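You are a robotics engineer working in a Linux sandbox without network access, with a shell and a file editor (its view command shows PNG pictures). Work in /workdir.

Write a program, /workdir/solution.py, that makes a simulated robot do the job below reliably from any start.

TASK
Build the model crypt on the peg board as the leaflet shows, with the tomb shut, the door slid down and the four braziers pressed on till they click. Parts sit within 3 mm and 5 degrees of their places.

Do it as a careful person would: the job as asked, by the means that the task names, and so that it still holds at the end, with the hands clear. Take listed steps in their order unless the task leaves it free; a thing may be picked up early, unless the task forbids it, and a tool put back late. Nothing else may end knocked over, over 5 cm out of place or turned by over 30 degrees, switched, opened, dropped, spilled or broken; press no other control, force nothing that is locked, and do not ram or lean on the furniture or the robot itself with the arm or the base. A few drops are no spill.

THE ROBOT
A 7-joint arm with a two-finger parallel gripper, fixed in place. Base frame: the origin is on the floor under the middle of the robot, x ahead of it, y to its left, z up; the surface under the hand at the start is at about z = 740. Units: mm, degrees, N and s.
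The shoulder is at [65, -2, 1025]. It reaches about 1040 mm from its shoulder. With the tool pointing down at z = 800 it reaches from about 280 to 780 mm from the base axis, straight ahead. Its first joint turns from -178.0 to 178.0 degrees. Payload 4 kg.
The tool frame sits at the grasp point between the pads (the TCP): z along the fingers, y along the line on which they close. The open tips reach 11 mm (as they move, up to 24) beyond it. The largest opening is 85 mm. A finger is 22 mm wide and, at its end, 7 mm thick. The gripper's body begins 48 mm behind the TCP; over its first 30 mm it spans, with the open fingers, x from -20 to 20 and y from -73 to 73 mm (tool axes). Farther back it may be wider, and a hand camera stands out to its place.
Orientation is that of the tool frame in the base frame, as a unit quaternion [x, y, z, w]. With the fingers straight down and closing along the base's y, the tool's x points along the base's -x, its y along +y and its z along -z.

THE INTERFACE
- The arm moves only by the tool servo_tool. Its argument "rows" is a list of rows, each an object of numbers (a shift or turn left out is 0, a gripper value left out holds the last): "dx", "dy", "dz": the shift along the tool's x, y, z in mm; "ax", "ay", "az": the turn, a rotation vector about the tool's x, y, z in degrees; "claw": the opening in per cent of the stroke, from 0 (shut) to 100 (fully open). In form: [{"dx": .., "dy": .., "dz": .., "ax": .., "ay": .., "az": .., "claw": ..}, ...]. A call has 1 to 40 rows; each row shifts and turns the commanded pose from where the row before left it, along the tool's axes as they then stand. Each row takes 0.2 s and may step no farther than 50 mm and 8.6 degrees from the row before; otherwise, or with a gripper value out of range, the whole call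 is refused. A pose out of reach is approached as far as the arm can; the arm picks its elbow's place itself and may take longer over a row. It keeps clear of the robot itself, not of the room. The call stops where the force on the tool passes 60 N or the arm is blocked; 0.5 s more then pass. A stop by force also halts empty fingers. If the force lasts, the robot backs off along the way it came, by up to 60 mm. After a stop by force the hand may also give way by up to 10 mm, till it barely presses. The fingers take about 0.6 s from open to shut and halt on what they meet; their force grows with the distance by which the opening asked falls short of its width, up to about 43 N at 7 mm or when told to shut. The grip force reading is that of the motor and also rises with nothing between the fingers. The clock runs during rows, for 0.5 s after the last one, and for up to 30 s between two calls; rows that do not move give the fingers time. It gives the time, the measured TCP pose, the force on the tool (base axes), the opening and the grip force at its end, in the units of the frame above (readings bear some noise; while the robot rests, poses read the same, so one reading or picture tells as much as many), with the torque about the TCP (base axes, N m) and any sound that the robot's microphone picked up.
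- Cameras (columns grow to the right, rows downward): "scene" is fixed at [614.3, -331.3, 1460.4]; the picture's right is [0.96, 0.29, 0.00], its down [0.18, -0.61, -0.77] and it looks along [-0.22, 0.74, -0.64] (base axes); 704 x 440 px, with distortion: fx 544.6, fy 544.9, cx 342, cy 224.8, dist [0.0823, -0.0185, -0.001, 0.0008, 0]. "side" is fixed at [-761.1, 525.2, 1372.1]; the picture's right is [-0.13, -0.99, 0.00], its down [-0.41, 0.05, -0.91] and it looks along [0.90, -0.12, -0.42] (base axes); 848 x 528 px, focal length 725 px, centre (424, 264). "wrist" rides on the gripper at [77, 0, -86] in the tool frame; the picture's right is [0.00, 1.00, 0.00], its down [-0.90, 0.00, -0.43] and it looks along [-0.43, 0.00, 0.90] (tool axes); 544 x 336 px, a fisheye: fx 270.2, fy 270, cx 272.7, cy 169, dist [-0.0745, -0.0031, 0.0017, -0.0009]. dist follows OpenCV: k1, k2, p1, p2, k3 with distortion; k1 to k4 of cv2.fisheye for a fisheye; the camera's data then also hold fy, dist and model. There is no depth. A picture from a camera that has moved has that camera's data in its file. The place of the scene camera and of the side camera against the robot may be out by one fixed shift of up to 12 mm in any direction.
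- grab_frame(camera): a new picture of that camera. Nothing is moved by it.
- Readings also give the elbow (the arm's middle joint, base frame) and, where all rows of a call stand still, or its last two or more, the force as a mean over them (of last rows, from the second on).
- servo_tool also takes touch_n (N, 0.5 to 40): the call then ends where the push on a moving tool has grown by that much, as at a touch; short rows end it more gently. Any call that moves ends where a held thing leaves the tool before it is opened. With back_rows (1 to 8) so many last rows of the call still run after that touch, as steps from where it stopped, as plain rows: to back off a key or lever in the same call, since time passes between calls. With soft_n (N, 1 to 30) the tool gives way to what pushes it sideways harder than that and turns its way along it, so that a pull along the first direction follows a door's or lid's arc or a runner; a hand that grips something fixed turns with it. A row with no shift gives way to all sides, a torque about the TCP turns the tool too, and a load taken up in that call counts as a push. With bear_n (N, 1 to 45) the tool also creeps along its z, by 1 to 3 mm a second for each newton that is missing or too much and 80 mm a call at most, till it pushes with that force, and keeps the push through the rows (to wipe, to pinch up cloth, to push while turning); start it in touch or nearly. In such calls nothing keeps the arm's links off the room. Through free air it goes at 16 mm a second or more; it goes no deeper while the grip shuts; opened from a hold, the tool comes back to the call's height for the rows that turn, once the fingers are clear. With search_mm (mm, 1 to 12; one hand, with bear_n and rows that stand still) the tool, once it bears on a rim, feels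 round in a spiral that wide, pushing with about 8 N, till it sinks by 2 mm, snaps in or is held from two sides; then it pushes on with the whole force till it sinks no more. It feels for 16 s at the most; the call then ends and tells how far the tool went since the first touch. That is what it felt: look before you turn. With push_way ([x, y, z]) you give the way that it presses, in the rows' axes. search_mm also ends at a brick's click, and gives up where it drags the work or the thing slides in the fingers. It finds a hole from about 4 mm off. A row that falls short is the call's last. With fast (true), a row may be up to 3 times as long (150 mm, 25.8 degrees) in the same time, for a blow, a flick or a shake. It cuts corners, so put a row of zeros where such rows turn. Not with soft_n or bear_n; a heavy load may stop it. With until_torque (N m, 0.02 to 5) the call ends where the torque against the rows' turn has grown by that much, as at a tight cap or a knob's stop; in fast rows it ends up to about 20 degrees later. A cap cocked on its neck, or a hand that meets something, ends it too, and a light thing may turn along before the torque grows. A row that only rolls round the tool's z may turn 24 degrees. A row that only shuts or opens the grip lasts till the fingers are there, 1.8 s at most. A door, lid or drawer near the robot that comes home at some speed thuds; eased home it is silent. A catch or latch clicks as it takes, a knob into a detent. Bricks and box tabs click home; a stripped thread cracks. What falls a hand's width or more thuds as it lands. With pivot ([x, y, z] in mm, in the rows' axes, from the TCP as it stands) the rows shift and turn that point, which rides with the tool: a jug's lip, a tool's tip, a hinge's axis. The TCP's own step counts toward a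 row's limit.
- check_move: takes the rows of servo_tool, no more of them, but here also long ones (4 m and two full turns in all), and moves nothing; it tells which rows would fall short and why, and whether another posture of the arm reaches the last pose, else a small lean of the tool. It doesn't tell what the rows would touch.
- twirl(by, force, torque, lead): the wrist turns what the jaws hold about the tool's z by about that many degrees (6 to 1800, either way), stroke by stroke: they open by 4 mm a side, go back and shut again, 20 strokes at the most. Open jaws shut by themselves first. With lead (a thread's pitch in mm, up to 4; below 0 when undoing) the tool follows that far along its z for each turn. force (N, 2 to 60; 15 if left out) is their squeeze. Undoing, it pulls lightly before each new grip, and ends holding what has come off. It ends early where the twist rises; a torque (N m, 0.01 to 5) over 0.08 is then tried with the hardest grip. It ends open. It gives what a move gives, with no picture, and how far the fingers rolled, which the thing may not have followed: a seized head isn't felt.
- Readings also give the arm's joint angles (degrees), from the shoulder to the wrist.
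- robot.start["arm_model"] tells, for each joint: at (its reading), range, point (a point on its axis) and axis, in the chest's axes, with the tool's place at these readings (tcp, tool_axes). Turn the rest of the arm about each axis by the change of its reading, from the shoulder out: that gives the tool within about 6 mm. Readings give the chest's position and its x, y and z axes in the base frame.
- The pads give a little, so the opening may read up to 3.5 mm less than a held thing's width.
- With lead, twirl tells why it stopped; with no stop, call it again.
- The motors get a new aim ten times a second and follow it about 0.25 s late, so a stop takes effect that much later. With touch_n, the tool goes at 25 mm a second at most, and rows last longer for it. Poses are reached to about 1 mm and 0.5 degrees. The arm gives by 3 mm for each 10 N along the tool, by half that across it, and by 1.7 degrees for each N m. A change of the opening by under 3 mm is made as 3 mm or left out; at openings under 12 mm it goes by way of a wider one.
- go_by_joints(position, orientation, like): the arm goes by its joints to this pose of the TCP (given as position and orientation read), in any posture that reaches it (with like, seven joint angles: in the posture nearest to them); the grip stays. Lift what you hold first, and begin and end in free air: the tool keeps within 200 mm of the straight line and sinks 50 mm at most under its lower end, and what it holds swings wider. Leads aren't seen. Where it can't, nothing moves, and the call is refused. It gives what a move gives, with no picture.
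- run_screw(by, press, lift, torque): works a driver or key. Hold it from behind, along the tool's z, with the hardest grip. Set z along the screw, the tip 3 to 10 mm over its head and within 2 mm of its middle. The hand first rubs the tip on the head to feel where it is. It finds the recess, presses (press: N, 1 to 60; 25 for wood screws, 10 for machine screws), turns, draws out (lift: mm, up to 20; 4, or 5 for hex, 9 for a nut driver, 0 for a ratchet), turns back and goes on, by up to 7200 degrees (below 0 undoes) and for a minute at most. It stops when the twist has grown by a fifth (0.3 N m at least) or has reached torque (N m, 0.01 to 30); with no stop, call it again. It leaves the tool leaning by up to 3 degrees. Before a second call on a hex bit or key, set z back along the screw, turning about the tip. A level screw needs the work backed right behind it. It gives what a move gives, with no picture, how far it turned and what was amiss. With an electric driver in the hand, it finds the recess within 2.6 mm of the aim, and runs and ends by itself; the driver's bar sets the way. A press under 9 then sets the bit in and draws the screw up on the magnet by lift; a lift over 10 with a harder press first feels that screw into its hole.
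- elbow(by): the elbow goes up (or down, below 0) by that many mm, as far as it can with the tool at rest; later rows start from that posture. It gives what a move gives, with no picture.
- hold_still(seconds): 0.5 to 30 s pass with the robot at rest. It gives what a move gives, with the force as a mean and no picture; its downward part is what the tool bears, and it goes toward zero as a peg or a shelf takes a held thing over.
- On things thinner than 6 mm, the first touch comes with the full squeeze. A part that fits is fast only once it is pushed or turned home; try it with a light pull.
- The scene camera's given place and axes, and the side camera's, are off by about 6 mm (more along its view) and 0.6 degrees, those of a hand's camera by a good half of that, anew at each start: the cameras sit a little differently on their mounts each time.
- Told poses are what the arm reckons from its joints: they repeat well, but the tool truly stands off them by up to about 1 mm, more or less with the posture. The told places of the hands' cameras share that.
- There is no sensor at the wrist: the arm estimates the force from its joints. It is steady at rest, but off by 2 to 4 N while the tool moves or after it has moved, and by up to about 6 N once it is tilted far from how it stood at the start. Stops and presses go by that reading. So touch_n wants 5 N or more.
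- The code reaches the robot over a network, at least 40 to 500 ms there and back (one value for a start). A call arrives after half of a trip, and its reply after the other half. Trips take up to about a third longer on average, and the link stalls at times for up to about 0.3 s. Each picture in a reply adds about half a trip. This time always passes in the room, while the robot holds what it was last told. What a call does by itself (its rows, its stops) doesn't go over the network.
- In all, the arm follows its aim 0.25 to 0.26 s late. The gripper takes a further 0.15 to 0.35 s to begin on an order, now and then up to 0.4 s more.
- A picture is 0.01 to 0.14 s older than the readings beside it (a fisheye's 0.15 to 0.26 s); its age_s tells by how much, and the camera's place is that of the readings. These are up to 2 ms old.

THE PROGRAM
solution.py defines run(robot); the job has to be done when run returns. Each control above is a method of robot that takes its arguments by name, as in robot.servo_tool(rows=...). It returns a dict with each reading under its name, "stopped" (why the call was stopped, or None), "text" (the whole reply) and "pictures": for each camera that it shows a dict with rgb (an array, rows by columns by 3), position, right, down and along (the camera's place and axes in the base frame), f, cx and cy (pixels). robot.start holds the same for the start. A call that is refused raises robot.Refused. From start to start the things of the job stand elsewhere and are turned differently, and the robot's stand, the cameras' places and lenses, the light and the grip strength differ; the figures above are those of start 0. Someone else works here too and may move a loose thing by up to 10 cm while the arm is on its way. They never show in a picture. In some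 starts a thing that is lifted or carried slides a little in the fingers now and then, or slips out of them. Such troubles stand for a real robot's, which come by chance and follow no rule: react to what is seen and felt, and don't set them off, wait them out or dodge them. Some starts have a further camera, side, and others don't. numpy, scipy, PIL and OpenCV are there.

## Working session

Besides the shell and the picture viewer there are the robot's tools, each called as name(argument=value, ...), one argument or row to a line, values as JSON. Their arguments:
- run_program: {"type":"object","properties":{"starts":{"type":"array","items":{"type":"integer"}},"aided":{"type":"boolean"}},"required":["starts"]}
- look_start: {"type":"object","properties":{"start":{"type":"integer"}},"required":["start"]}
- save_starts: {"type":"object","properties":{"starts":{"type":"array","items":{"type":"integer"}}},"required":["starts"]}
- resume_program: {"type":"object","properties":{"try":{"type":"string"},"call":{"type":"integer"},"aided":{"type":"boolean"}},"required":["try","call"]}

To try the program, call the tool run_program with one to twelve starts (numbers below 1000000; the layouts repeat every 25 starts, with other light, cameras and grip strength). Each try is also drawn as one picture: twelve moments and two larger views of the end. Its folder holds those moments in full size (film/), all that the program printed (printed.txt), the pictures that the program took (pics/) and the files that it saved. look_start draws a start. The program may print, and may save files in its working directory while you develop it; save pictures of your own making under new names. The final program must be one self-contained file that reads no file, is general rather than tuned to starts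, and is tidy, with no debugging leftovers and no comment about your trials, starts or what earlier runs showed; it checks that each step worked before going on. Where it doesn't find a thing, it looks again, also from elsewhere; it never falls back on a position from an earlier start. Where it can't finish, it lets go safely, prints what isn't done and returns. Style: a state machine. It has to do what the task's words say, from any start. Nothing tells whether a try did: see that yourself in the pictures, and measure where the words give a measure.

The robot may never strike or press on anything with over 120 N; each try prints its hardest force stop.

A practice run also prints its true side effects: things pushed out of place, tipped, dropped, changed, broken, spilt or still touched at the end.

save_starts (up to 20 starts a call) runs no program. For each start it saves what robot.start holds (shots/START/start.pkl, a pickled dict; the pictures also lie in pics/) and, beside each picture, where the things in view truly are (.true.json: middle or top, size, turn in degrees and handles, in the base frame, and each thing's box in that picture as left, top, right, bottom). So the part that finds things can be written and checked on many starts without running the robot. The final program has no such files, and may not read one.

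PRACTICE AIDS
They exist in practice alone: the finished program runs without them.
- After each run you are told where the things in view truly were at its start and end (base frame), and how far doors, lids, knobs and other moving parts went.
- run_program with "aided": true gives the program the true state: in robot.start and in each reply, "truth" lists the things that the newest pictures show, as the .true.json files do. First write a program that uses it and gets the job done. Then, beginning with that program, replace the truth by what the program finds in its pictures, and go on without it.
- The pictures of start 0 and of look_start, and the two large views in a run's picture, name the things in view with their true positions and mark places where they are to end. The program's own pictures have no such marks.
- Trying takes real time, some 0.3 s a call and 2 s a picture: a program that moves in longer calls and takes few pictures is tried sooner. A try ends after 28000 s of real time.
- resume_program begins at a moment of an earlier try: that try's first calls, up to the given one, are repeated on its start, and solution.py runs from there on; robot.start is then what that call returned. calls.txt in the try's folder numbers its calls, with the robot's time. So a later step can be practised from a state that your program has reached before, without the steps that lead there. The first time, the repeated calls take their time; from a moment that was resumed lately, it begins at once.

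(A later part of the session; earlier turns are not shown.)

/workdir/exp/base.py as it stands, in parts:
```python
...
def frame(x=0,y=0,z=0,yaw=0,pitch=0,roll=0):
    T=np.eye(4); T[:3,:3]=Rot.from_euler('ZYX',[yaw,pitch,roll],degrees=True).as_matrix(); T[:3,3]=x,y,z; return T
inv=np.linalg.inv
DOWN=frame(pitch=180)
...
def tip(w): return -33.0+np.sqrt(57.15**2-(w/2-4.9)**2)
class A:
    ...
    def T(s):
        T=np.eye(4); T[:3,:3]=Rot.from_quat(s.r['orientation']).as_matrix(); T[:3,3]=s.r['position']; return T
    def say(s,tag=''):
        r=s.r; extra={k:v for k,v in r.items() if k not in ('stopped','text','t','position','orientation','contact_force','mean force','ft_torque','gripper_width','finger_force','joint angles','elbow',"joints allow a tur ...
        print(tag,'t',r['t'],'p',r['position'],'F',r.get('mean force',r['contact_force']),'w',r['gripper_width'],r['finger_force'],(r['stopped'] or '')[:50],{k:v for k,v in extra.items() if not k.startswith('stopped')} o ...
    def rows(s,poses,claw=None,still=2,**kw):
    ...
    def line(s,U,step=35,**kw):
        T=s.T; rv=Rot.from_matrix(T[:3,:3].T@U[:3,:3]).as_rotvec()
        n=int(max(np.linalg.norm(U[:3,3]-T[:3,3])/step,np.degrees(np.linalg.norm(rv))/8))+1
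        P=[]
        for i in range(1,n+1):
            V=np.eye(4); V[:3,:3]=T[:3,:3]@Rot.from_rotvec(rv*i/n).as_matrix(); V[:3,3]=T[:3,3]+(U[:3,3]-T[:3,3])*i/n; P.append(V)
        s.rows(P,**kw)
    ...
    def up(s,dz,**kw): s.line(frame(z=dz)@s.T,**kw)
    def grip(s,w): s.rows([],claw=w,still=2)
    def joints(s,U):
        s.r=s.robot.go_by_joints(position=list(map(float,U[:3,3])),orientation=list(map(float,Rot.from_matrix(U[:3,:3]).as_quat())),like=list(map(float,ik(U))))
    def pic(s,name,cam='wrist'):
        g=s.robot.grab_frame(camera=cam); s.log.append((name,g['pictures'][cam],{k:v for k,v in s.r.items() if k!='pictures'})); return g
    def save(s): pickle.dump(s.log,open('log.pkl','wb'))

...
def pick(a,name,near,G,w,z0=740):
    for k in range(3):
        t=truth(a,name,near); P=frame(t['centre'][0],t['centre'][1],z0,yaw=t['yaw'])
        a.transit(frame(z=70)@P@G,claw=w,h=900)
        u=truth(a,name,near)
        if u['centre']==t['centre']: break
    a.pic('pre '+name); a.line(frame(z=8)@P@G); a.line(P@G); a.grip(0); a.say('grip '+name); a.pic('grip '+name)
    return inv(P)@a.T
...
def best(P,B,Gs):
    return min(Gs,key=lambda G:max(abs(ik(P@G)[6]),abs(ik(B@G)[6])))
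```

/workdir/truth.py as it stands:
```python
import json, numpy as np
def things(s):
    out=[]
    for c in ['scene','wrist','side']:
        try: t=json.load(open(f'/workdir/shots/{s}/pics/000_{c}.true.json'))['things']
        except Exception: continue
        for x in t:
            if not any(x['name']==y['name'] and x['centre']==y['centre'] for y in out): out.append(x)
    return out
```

resume_program(
  try="runs/007_start0",
  call=374,
  aided=true,
)

```text
start 0: the program ran to its end; ended at 683 s after 50 calls; force stops 0; side effects: none; picture: runs/009_start0/film.png
truly, at the start (base frame, mm): peg board middle [381.0, 348.0, 752.0], turned -43.0 degrees; pegged floor tile middle [527.0, 243.0, 749.0], turned -75.0 degrees; crypt wall tile middle [87.0, 423.0, 771.0], turned -117.0 degrees; crypt wall tile middle [236.0, 643.0, 771.0], turned -154.0 degrees; crypt wall tile middle [648.0, 158.0, 771.0], turned -112.0 degrees; grooved doorway tile middle [638.0, 303.0, 766.0], turned 28.0 degrees; crypt corner tile middle [172.0, 350.0, 777.0], turned 82.0 degrees; crypt corner tile middle [774.0, 309.0, 777.0], turned -62.0 degrees; crypt corner tile middle [399.0, 104.0, 777.0], turned 99.0 degrees; crypt corner tile middle [266.0, 543.0, 777.0], turned -102.0 degrees; model tomb middle [292.0, 458.0, 749.0], turned -14.0 degrees; tomb lid middle [484.0, 131.0, 746.0], turned -73.0 degrees; model plank door middle [205.0, 442.0, 769.0], turned -65.0 degrees; model brazier middle [414.0, 499.0, 749.0], turned 117.0 degrees; model brazier middle [320.0, 170.0, 749.0], turned 96.0 degrees; model brazier middle [226.0, 262.0, 749.0], turned 116.0 degrees
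truly, at the end (base frame, mm): peg board middle [381.0, 348.0, 752.0], turned -43.0 degrees; pegged floor tile middle [386.0, 353.0, 763.0], turned -44.0 degrees; crypt wall tile middle [421.0, 390.0, 785.0], turned -43.0 degrees; crypt wall tile middle [347.0, 388.0, 785.0], turned 47.0 degrees; crypt wall tile middle [423.0, 317.0, 785.0], turned -133.0 degrees; grooved doorway tile middle [350.0, 316.0, 780.0], turned 137.0 degrees; crypt corner tile middle [311.0, 351.0, 791.0], turned 47.0 degrees; crypt corner tile middle [774.0, 309.0, 777.0], turned -62.0 degrees; crypt corner tile middle [387.0, 279.0, 791.0], turned 139.0 degrees; crypt corner tile middle [383.0, 426.0, 791.0], turned -44.0 degrees; model tomb middle [386.0, 353.0, 776.0], turned -44.0 degrees; tomb lid middle [386.0, 354.0, 788.0], turned -44.0 degrees; model plank door middle [336.0, 302.0, 792.0], turned -43.0 degrees; model brazier middle [414.0, 499.0, 749.0], turned 117.0 degrees; model brazier middle [346.0, 492.0, 749.0], turned 30.0 degrees; model brazier middle [226.0, 262.0, 749.0], turned 116.0 degrees
[ -6.55  45.18   0.   137.62 -80.88  38.47   4.4 ] [320.9  161.41 766.97] [ 0.08 -0.77 -0.63] [-0.07  0.63 -0.78]
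[320.0, 170.0, 749.0] [320.0, 170.0, 749.0]
at t 618.5 p [320.6, 160.9, 767.3] F [1.0, 1.43, 1.56] w 35.6 0.0  
grip t 620.0 p [320.6, 160.9, 767.4] F [0.94, 1.4, 1.7] w 18.0 42.6  
lifted t 621.9 p [320.9, 160.4, 807.0] F [0.76, 0.35, 0.33] w 18.0 42.9  
[  79.09   51.61    0.     83.04   48.63   67.09 -130.97] [ 0.65 -0.28  0.71] [ 0.65 -0.28 -0.71]
3 0 [ 3.21  0.31 11.73  0.16 -0.06  0.02] [ 2.99  0.32  6.33  0.16 -0.06  0.02]  t 641.2 p [368.8, 456.1, 852.8] F [1.4, 2.8, 2.5] w 18.0 42.8 stopped in row 10: the force on the tool changed b 
0 3 [-0.4   2.88 11.43  0.16 -0.06  0.02] [-0.67  2.99  6.23  0.16 -0.06  0.02]  t 647.5 p [366.5, 460.0, 852.7] F [2.0, 1.7, 3.6] w 18.0 43.0 stopped in row 8: the force on the tool changed by 
2 0 [ 1.99  0.11 11.23  0.16 -0.06  0.02] [ 1.48 -0.22  0.93  0.16 -0.06  0.02]  t 655.1 p [367.2, 456.2, 847.4] F [3.2, -0.2, 3.2] w 18.0 43.1 stopped in row 14: the force on the tool changed b 
0 2 [-0.14  1.93 10.81 -0.14  0.35 -0.08] [-0.29  2.41  6.44 -0.16  0.24  0.03]  t 661.3 p [366.8, 459.4, 853.0] F [4.0, 2.2, 3.5] w 18.0 43.1 stopped in row 8: the force on the tool changed by 
0 0 [-0.16  0.05 11.33  0.16 -0.06  0.02] [-0.6   0.43  6.38  0.09 -0.23 -0.03]  t 668.0 p [365.5, 457.7, 852.8] F [4.1, 0.9, 2.6] w 18.0 42.6 stopped in row 10: the force on the tool changed b 
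[-0.17  0.15  6.32 -0.11 -0.01  0.03]  t 669.6 p [365.9, 457.3, 852.8] F [4.28, 1.22, 4.57] w 18.0 43.0  
[-0.02  0.19  6.46 -0.03 -0.15 -0.09]  t 670.9 p [366.0, 457.3, 852.9] F [4.0, 0.81, 6.56] w 18.0 43.2  
[ 0.06  0.65  6.49 -0.01 -0.25 -0.08]  t 672.2 p [366.2, 457.7, 852.9] F [3.75, 0.27, 9.85] w 18.0 42.5  
[-0.03  0.47  6.43  0.06 -0.39 -0.19]  t 673.5 p [366.0, 457.6, 852.8] F [4.06, -0.19, 11.38] w 18.0 42.4  
[ 0.01  0.55  6.46  0.19 -0.47 -0.14]  t 674.9 p [366.0, 457.6, 852.8] F [3.37, 0.31, 14.73] w 18.0 42.9  
[ 0.3   0.99  6.39  0.21 -0.57 -0.13]  t 676.2 p [366.4, 457.9, 852.7] F [2.61, -0.02, 16.77] w 18.0 43.1  
[ 0.22  0.83  6.34  0.24 -0.72 -0.15]  t 677.5 p [366.2, 457.8, 852.6] F [2.28, -0.13, 19.71] w 18.0 42.9  
relax t 679.5 p [366.3, 457.6, 852.7] F [4.53, 1.57, 8.21] w 18.0 42.6
```

```bash
cd /workdir; R=$(ls -d runs/* | tail -1); cat $R/printed.txt | cut -c1-260 | head -6;  python3 -c "
from geo import *
L=pickle.load(open('$R/log.pkl','rb'))
I=[cv2.resize(c['rgb'][100:300,172:372,::-1],None,fx=2,fy=2,interpolation=cv2.INTER_CUBIC) for n,c,r in L]
cv2.imwrite('v/a.png',np.hstack([I[1],I[2],I[3],I[5],I[6]]))
"
```

```text
[ -6.55  45.18   0.   137.62 -80.88  38.47   4.4 ] [320.9  161.41 766.97] [ 0.08 -0.77 -0.63] [-0.07  0.63 -0.78]
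[320.0, 170.0, 749.0] [320.0, 170.0, 749.0]
at t 618.5 p [320.6, 160.9, 767.3] F [1.0, 1.43, 1.56] w 35.6 0.0  
grip t 620.0 p [320.6, 160.9, 767.4] F [0.94, 1.4, 1.7] w 18.0 42.6  
lifted t 621.9 p [320.9, 160.4, 807.0] F [0.76, 0.35, 0.33] w 18.0 42.9  
[  79.09   51.61    0.     83.04   48.63   67.09 -130.97] [ 0.65 -0.28  0.71] [ 0.65 -0.28 -0.71]
```

View /workdir/v/a.png

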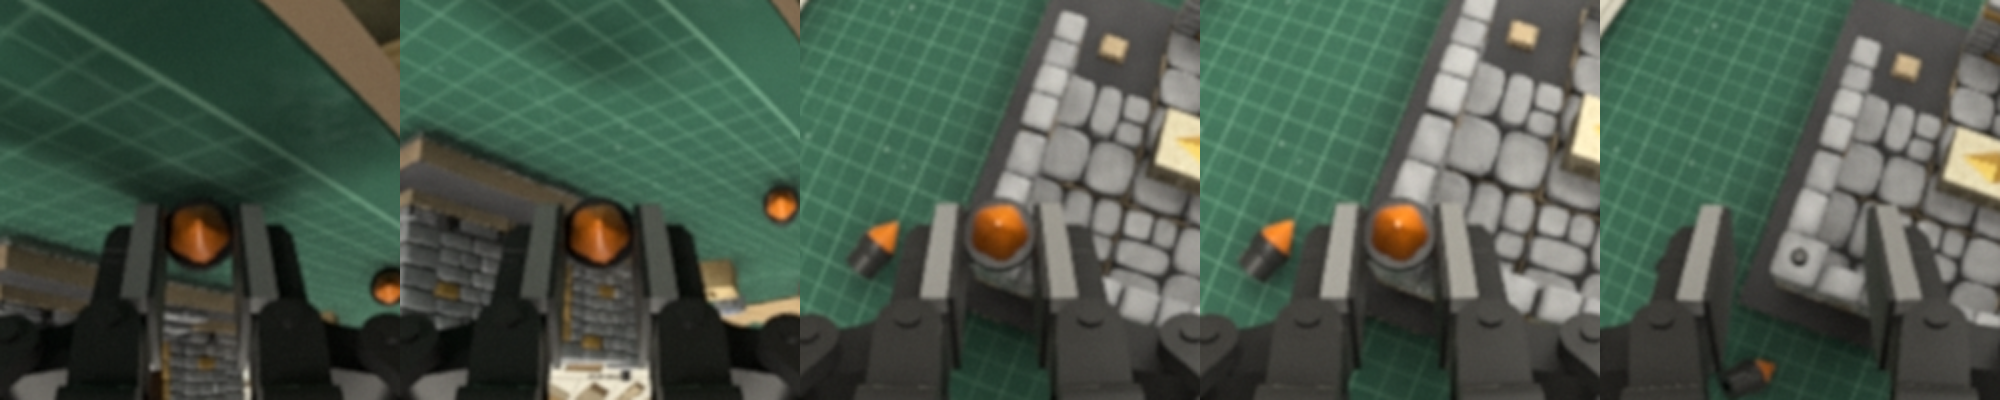

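```bash
cd /workdir; grep grab runs/009_start0/calls.txt | tail -6; cat > exp/e5.py <<'E'
def run(robot):
    a=A(robot)
    B=frame(384.85,352.68,754,yaw=-43.36); p=51.8; q=p+17.4
    a.r=robot.hold_still(seconds=.5); a.say()
    a.up(-14); T0=a.T; a.say('T0')
    ex=np.array([.65,-.28,0]); ex/=np.linalg.norm(ex); ey=np.cross([0,0,1],ex)
    print(a.T[:3,0],a.T[:3,2])
    c=np.array([367.2,456.2,0])
    def at(dx,dy,z):
        U=T0.copy(); U[:3,3]=c+ex*dx+ey*dy+[0,0,z]; return U
    for dx,dy in ((2,0),(1,0),(0,1.5),(0,-1.5),(0,-2.5)):
        a.line(at(dx,dy,856)); a.line(at(dx,dy,856)); d0=a.T[:3,3]-c
        a.up(-12,step=1,touch_n=5,still=0); d=a.T[:3,3]-c; print(dx,dy,np.array([d0@ex,d0@ey]),np.array([d@ex,d@ey,d[2]]),end=' '); a.say(); a.up(8)
    a.line(at(-2.5,1,855)); a.line(at(-2.5,1,855))
    a.rows([],still=3,bear_n=20,search_mm=4,push_way=list(map(float,a.T[:3,:3].T@[0,0,-1]))); print(a.r['text']); a.pic('searched')
    for k in range(5):
        a.up(-2); a.say()
    a.pic('pressed')
    for k in range(8):
        a.up(3); a.say()
    a.grip(34); a.up(40); a.pic('after')
    a.save()
E
cat exp/base.py exp/e5.py > solution.py
```

```text
385 620.3 s grab_frame
387 622.1 s grab_frame
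392 635.7 s grab_frame
412 668.2 s grab_frame
420 677.8 s grab_frame
424 683.2 s grab_frame
```

resume_program(
  try="runs/009_start0",
  call=392,
)

```text
start 0: the program ran to its end; ended at 703 s after 43 calls; force stops 0; side effects: none; picture: runs/010_start0/film.png
truly, at the start (base frame, mm): peg board middle [381.0, 348.0, 752.0], turned -43.0 degrees; pegged floor tile middle [527.0, 243.0, 749.0], turned -75.0 degrees; crypt wall tile middle [87.0, 423.0, 771.0], turned -117.0 degrees; crypt wall tile middle [236.0, 643.0, 771.0], turned -154.0 degrees; crypt wall tile middle [648.0, 158.0, 771.0], turned -112.0 degrees; grooved doorway tile middle [638.0, 303.0, 766.0], turned 28.0 degrees; crypt corner tile middle [172.0, 350.0, 777.0], turned 82.0 degrees; crypt corner tile middle [774.0, 309.0, 777.0], turned -62.0 degrees; crypt corner tile middle [399.0, 104.0, 777.0], turned 99.0 degrees; crypt corner tile middle [266.0, 543.0, 777.0], turned -102.0 degrees; model tomb middle [292.0, 458.0, 749.0], turned -14.0 degrees; tomb lid middle [484.0, 131.0, 746.0], turned -73.0 degrees; model plank door middle [205.0, 442.0, 769.0], turned -65.0 degrees; model brazier middle [414.0, 499.0, 749.0], turned 117.0 degrees; model brazier middle [320.0, 170.0, 749.0], turned 96.0 degrees; model brazier middle [226.0, 262.0, 749.0], turned 116.0 degrees
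truly, at the end (base frame, mm): peg board middle [381.0, 348.0, 752.0], turned -43.0 degrees; pegged floor tile middle [386.0, 353.0, 763.0], turned -44.0 degrees; crypt wall tile middle [421.0, 390.0, 785.0], turned -43.0 degrees; crypt wall tile middle [347.0, 388.0, 785.0], turned 47.0 degrees; crypt wall tile middle [423.0, 317.0, 785.0], turned -133.0 degrees; grooved doorway tile middle [350.0, 316.0, 780.0], turned 137.0 degrees; crypt corner tile middle [311.0, 351.0, 791.0], turned 47.0 degrees; crypt corner tile middle [774.0, 309.0, 777.0], turned -62.0 degrees; crypt corner tile middle [387.0, 279.0, 791.0], turned 139.0 degrees; crypt corner tile middle [383.0, 426.0, 791.0], turned -43.0 degrees; model tomb middle [386.0, 353.0, 776.0], turned -44.0 degrees; tomb lid middle [386.0, 354.0, 788.0], turned -44.0 degrees; model plank door middle [336.0, 302.0, 792.0], turned -43.0 degrees; model brazier middle [414.0, 499.0, 749.0], turned 117.0 degrees; model brazier middle [382.0, 450.0, 836.0], turned 167.0 degrees; model brazier middle [226.0, 262.0, 749.0], turned 116.0 degrees
 t 637.0 p [364.9, 457.2, 871.8] F [3.26, 0.99, 0.25] w 18.0 42.7  
T0 t 638.4 p [365.3, 456.7, 857.7] F [1.42, 1.78, 0.06] w 18.0 42.8  
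[ 0.65 -0.28  0.7 ] [ 0.65 -0.28 -0.71]
2 0 [1.86 0.48] [  2.11   0.15 852.7 ]  t 643.2 p [369.2, 455.5, 852.7] F [1.0, 2.7, 1.7] w 18.0 43.3 stopped in row 7: the force on the tool changed by 
1 0 [0.72 0.09] [  1.25   0.65 852.9 ]  t 649.6 p [368.6, 456.3, 852.9] F [3.8, 2.2, 0.1] w 18.0 43.2 stopped in row 8: the force on the tool changed by 
0 1.5 [0.14 0.93] [  0.41   0.83 847.4 ]  t 656.9 p [367.9, 456.8, 847.4] F [4.0, -0.1, 4.4] w 18.0 42.8 stopped in row 13: the force on the tool changed b 
0 -1.5 [-0.34 -2.  ] [  0.37  -1.36 853.1 ]  t 663.1 p [367.0, 454.8, 853.1] F [2.9, 1.9, 3.2] w 18.0 42.9 stopped in row 7: the force on the tool changed by 
0 -2.5 [-0.9  -2.46] [ -0.21  -2.05 853.  ]  t 669.5 p [366.2, 454.4, 853.0] F [5.2, 1.5, 1.6] w 18.0 42.6 stopped in row 9: the force on the tool changed by 
t: 681.2
position: [367.5, 455.5, 845.6]
orientation: [0.899, -0.182, 0.39, 0.076]
contact_force: [1.7, 0.8, 2.2]
mean force: [3.01, 0.12, 9.82]
ft_torque: [0.0, 0.53, 0.06]
gripper_width: 18.0
finger_force: 42.1
joint angles: [87.7, 52.5, 14.3, 84.2, 40.4, 61.2, -126.2]
elbow: [79.2, 334.0, 1280.0]
joints allow a turn about the tool's z of: [80.0, -320.0]
the tool went since the first touch: [1.9, -3.1, -7.4]
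chest position: [0.2, 0.1, 1024.8]
chest axes: [[1.0, 0.0, 0.0], [0.0, 1.0, 0.0], [0.0, 0.0, 1.0]]
heard: snap
stopped in row 3: it sank and bears again, or is held from two sides; the commanded pose is now the measured one
 t 682.8 p [367.4, 455.7, 845.6] F [1.64, 0.07, 4.6] w 18.0 42.5  
 t 684.2 p [367.4, 455.8, 845.5] F [1.06, -0.43, 7.95] w 18.0 42.5  
 t 685.5 p [367.5, 456.0, 845.5] F [0.5, -0.96, 11.32] w 18.0 42.5  
 t 686.8 p [367.5, 456.3, 845.5] F [-0.02, -1.48, 14.67] w 18.0 42.6  
 t 688.1 p [367.7, 456.6, 845.4] F [-0.39, -2.0, 17.96] w 18.0 42.3  
 t 689.8 p [368.0, 456.7, 845.5] F [0.11, -1.57, 14.89] w 18.0 42.6  
 t 691.1 p [368.0, 456.5, 845.6] F [1.63, -0.44, 8.65] w 18.0 42.5  
 t 692.5 p [367.9, 456.3, 845.6] F [2.88, 0.61, 4.35] w 18.0 42.8  
 t 693.8 p [367.7, 456.0, 846.3] F [2.46, 0.67, -0.81] w 18.0 42.6  
 t 695.1 p [367.9, 456.3, 849.3] F [2.28, 0.91, -0.32] w 18.0 42.7  
 t 696.4 p [368.1, 456.0, 852.3] F [3.23, 0.23, -1.3] w 18.0 43.2  
 t 697.7 p [368.2, 455.8, 855.4] F [2.24, 1.01, -1.59] w 18.0 43.0  
 t 699.0 p [367.5, 455.2, 858.4] F [2.39, 0.77, -2.61] w 18.0 42.4
```

```bash
cd /workdir; R=$(ls -d runs/* | tail -1); cat $R/printed.txt | cut -c1-220 | head -9
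```

```text
 t 637.0 p [364.9, 457.2, 871.8] F [3.26, 0.99, 0.25] w 18.0 42.7  
T0 t 638.4 p [365.3, 456.7, 857.7] F [1.42, 1.78, 0.06] w 18.0 42.8  
[ 0.65 -0.28  0.7 ] [ 0.65 -0.28 -0.71]
2 0 [1.86 0.48] [  2.11   0.15 852.7 ]  t 643.2 p [369.2, 455.5, 852.7] F [1.0, 2.7, 1.7] w 18.0 43.3 stopped in row 7: the force on the tool changed by 
1 0 [0.72 0.09] [  1.25   0.65 852.9 ]  t 649.6 p [368.6, 456.3, 852.9] F [3.8, 2.2, 0.1] w 18.0 43.2 stopped in row 8: the force on the tool changed by 
0 1.5 [0.14 0.93] [  0.41   0.83 847.4 ]  t 656.9 p [367.9, 456.8, 847.4] F [4.0, -0.1, 4.4] w 18.0 42.8 stopped in row 13: the force on the tool changed b 
0 -1.5 [-0.34 -2.  ] [  0.37  -1.36 853.1 ]  t 663.1 p [367.0, 454.8, 853.1] F [2.9, 1.9, 3.2] w 18.0 42.9 stopped in row 7: the force on the tool changed by 
0 -2.5 [-0.9  -2.46] [ -0.21  -2.05 853.  ]  t 669.5 p [366.2, 454.4, 853.0] F [5.2, 1.5, 1.6] w 18.0 42.6 stopped in row 9: the force on the tool changed by 
t: 681.2
```

```bash
cd /workdir
python3 -c "
from truth import *
A=[(s,t['name'],np.hypot(t['centre'][0]-60,t['centre'][1]),np.degrees(np.arctan2(t['centre'][1],t['centre'][0]-60)),t['yaw']) for s in range(25) for t in things(s)]
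print('az',min(a[3] for a in A),max(a[3] for a in A),'r',min(a[2] for a in A))
for a in sorted(A,key=lambda a:-a[2])[:16]: print(a[0],a[1],round(a[2]),round(a[3]),'off',round((a[4]-a[3]+45)%90-45))
print(sum(a[2]>720 for a in A))
"
cat > exp/e6.py <<'E'
def view(a,pos,az,pitch):
    R=frame(yaw=az)@frame(pitch=-(pitch+25.45))@frame(yaw=180)@DOWN
    R[:3,3]=np.array(pos)-R[:3,:3]@[77,0,-86]; return R
def run(robot):
    a=A(robot); first=True
    def polar(r,az,z): return [60+r*np.cos(np.radians(az)),r*np.sin(np.radians(az)),z]
    for r,z,pitch,azs in ((400,1130,0,(80,55,30,5)),(650,1130,8,(0,20,40,60,80))):
        for az in azs:
            U=view(a,polar(r,az,z),az,pitch)
            if first: a.joints(U); first=False
            a.line(U); a.pic('survey')
    g=a.pic('scene','scene'); T=g['truth']; T=T['things'] if isinstance(T,dict) else T
    b=[t for t in T if 'board' in t['name']][0]['centre']; az=np.degrees(np.arctan2(b[1],b[0]-60))
    for dy,tilt in ((0,30),(70,10),(-70,10),(0,0),(120,0),(-120,0)):
        U=frame(b[0],b[1],757,yaw=az)@frame(pitch=-tilt)@frame(yaw=180+dy)@DOWN@frame(35,0,-130)
        U[:3,3]-=max(0,np.hypot(*(U[:2,3]-309.5*U[:2,2]-[60,0]))-680)*np.array([np.cos(np.radians(az)),np.sin(np.radians(az)),0])
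        a.line(U); a.pic('cal')
    c=[t for t in T if 'wall' in t['name'] and np.hypot(t['centre'][0]-60,t['centre'][1])<640]
    c+=[t for t in T if 'corner' in t['name'] and np.hypot(t['centre'][0]-60,t['centre'][1])<600]
    for t in c[:4]:
        P=frame(t['centre'][0],t['centre'][1],740,yaw=t['yaw']); g=frame(9 if 'corner' in t['name'] else 0,19.9,40+tip(11))
        G=best(P,P,[g@DOWN,g@frame(yaw=180)@DOWN]); t0=t
        G=pick(a,t['name'],t['centre'],G,30); T0=a.T; P=T0@inv(G)
        if a.r['gripper_width']<5: a.grip(30); a.up(80); continue
        def log(tag):
            g=a.pic(tag); TT=g['truth']; TT=TT['things'] if isinstance(TT,dict) else TT
            E=a.T@inv(G)@frame(z=t['size'][2]/2)
            u=min([x for x in TT if x['name']==t['name']] or [t],key=lambda x:np.linalg.norm(np.array(x['centre'])-E[:3,3]))
            print('   ',tag,(inv(E)@[*u['centre'],1])[:3],u['tilt'],a.r['t'],a.r['position'],a.r['gripper_width'],a.r['stopped'] or '',a.r.get('heard',''))
            return a.r['gripper_width']>5
        a.up(100); ok=log('lifted')
        if ok:
            U=a.T; U[:2,3]=b[:2]; U[:2,3]+=.3*(np.array([60,0])-U[:2,3]); a.line(U); ok=log('carried')
        if ok: a.line(frame(z=100)@T0); ok=log('back')
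        if ok:
            a.up(-80); a.up(-24,step=3,touch_n=8); log('down')
        a.grip(30); a.up(90)
    a.save()
E
cat exp/base.py exp/e6.py > solution.py
```

```text
az -7.485038950373337 86.34777721969367 r 310.16124838541646
3 crypt wall tile 941 22 off -30
12 crypt wall tile 901 15 off 26
17 crypt wall tile 894 13 off 41
1 pegged floor tile 877 11 off 37
8 crypt corner tile 872 65 off 27
20 grooved doorway tile 870 21 off -29
11 pegged floor tile 866 12 off 42
3 crypt corner tile 849 61 off 15
3 pegged floor tile 834 26 off -9
13 crypt wall tile 832 13 off 35
12 grooved doorway tile 829 14 off 27
21 crypt corner tile 826 28 off 29
16 crypt wall tile 824 11 off -1
18 crypt wall tile 820 61 off -14
6 tomb lid 811 18 off 33
2 crypt corner tile 809 70 off 14
57
```

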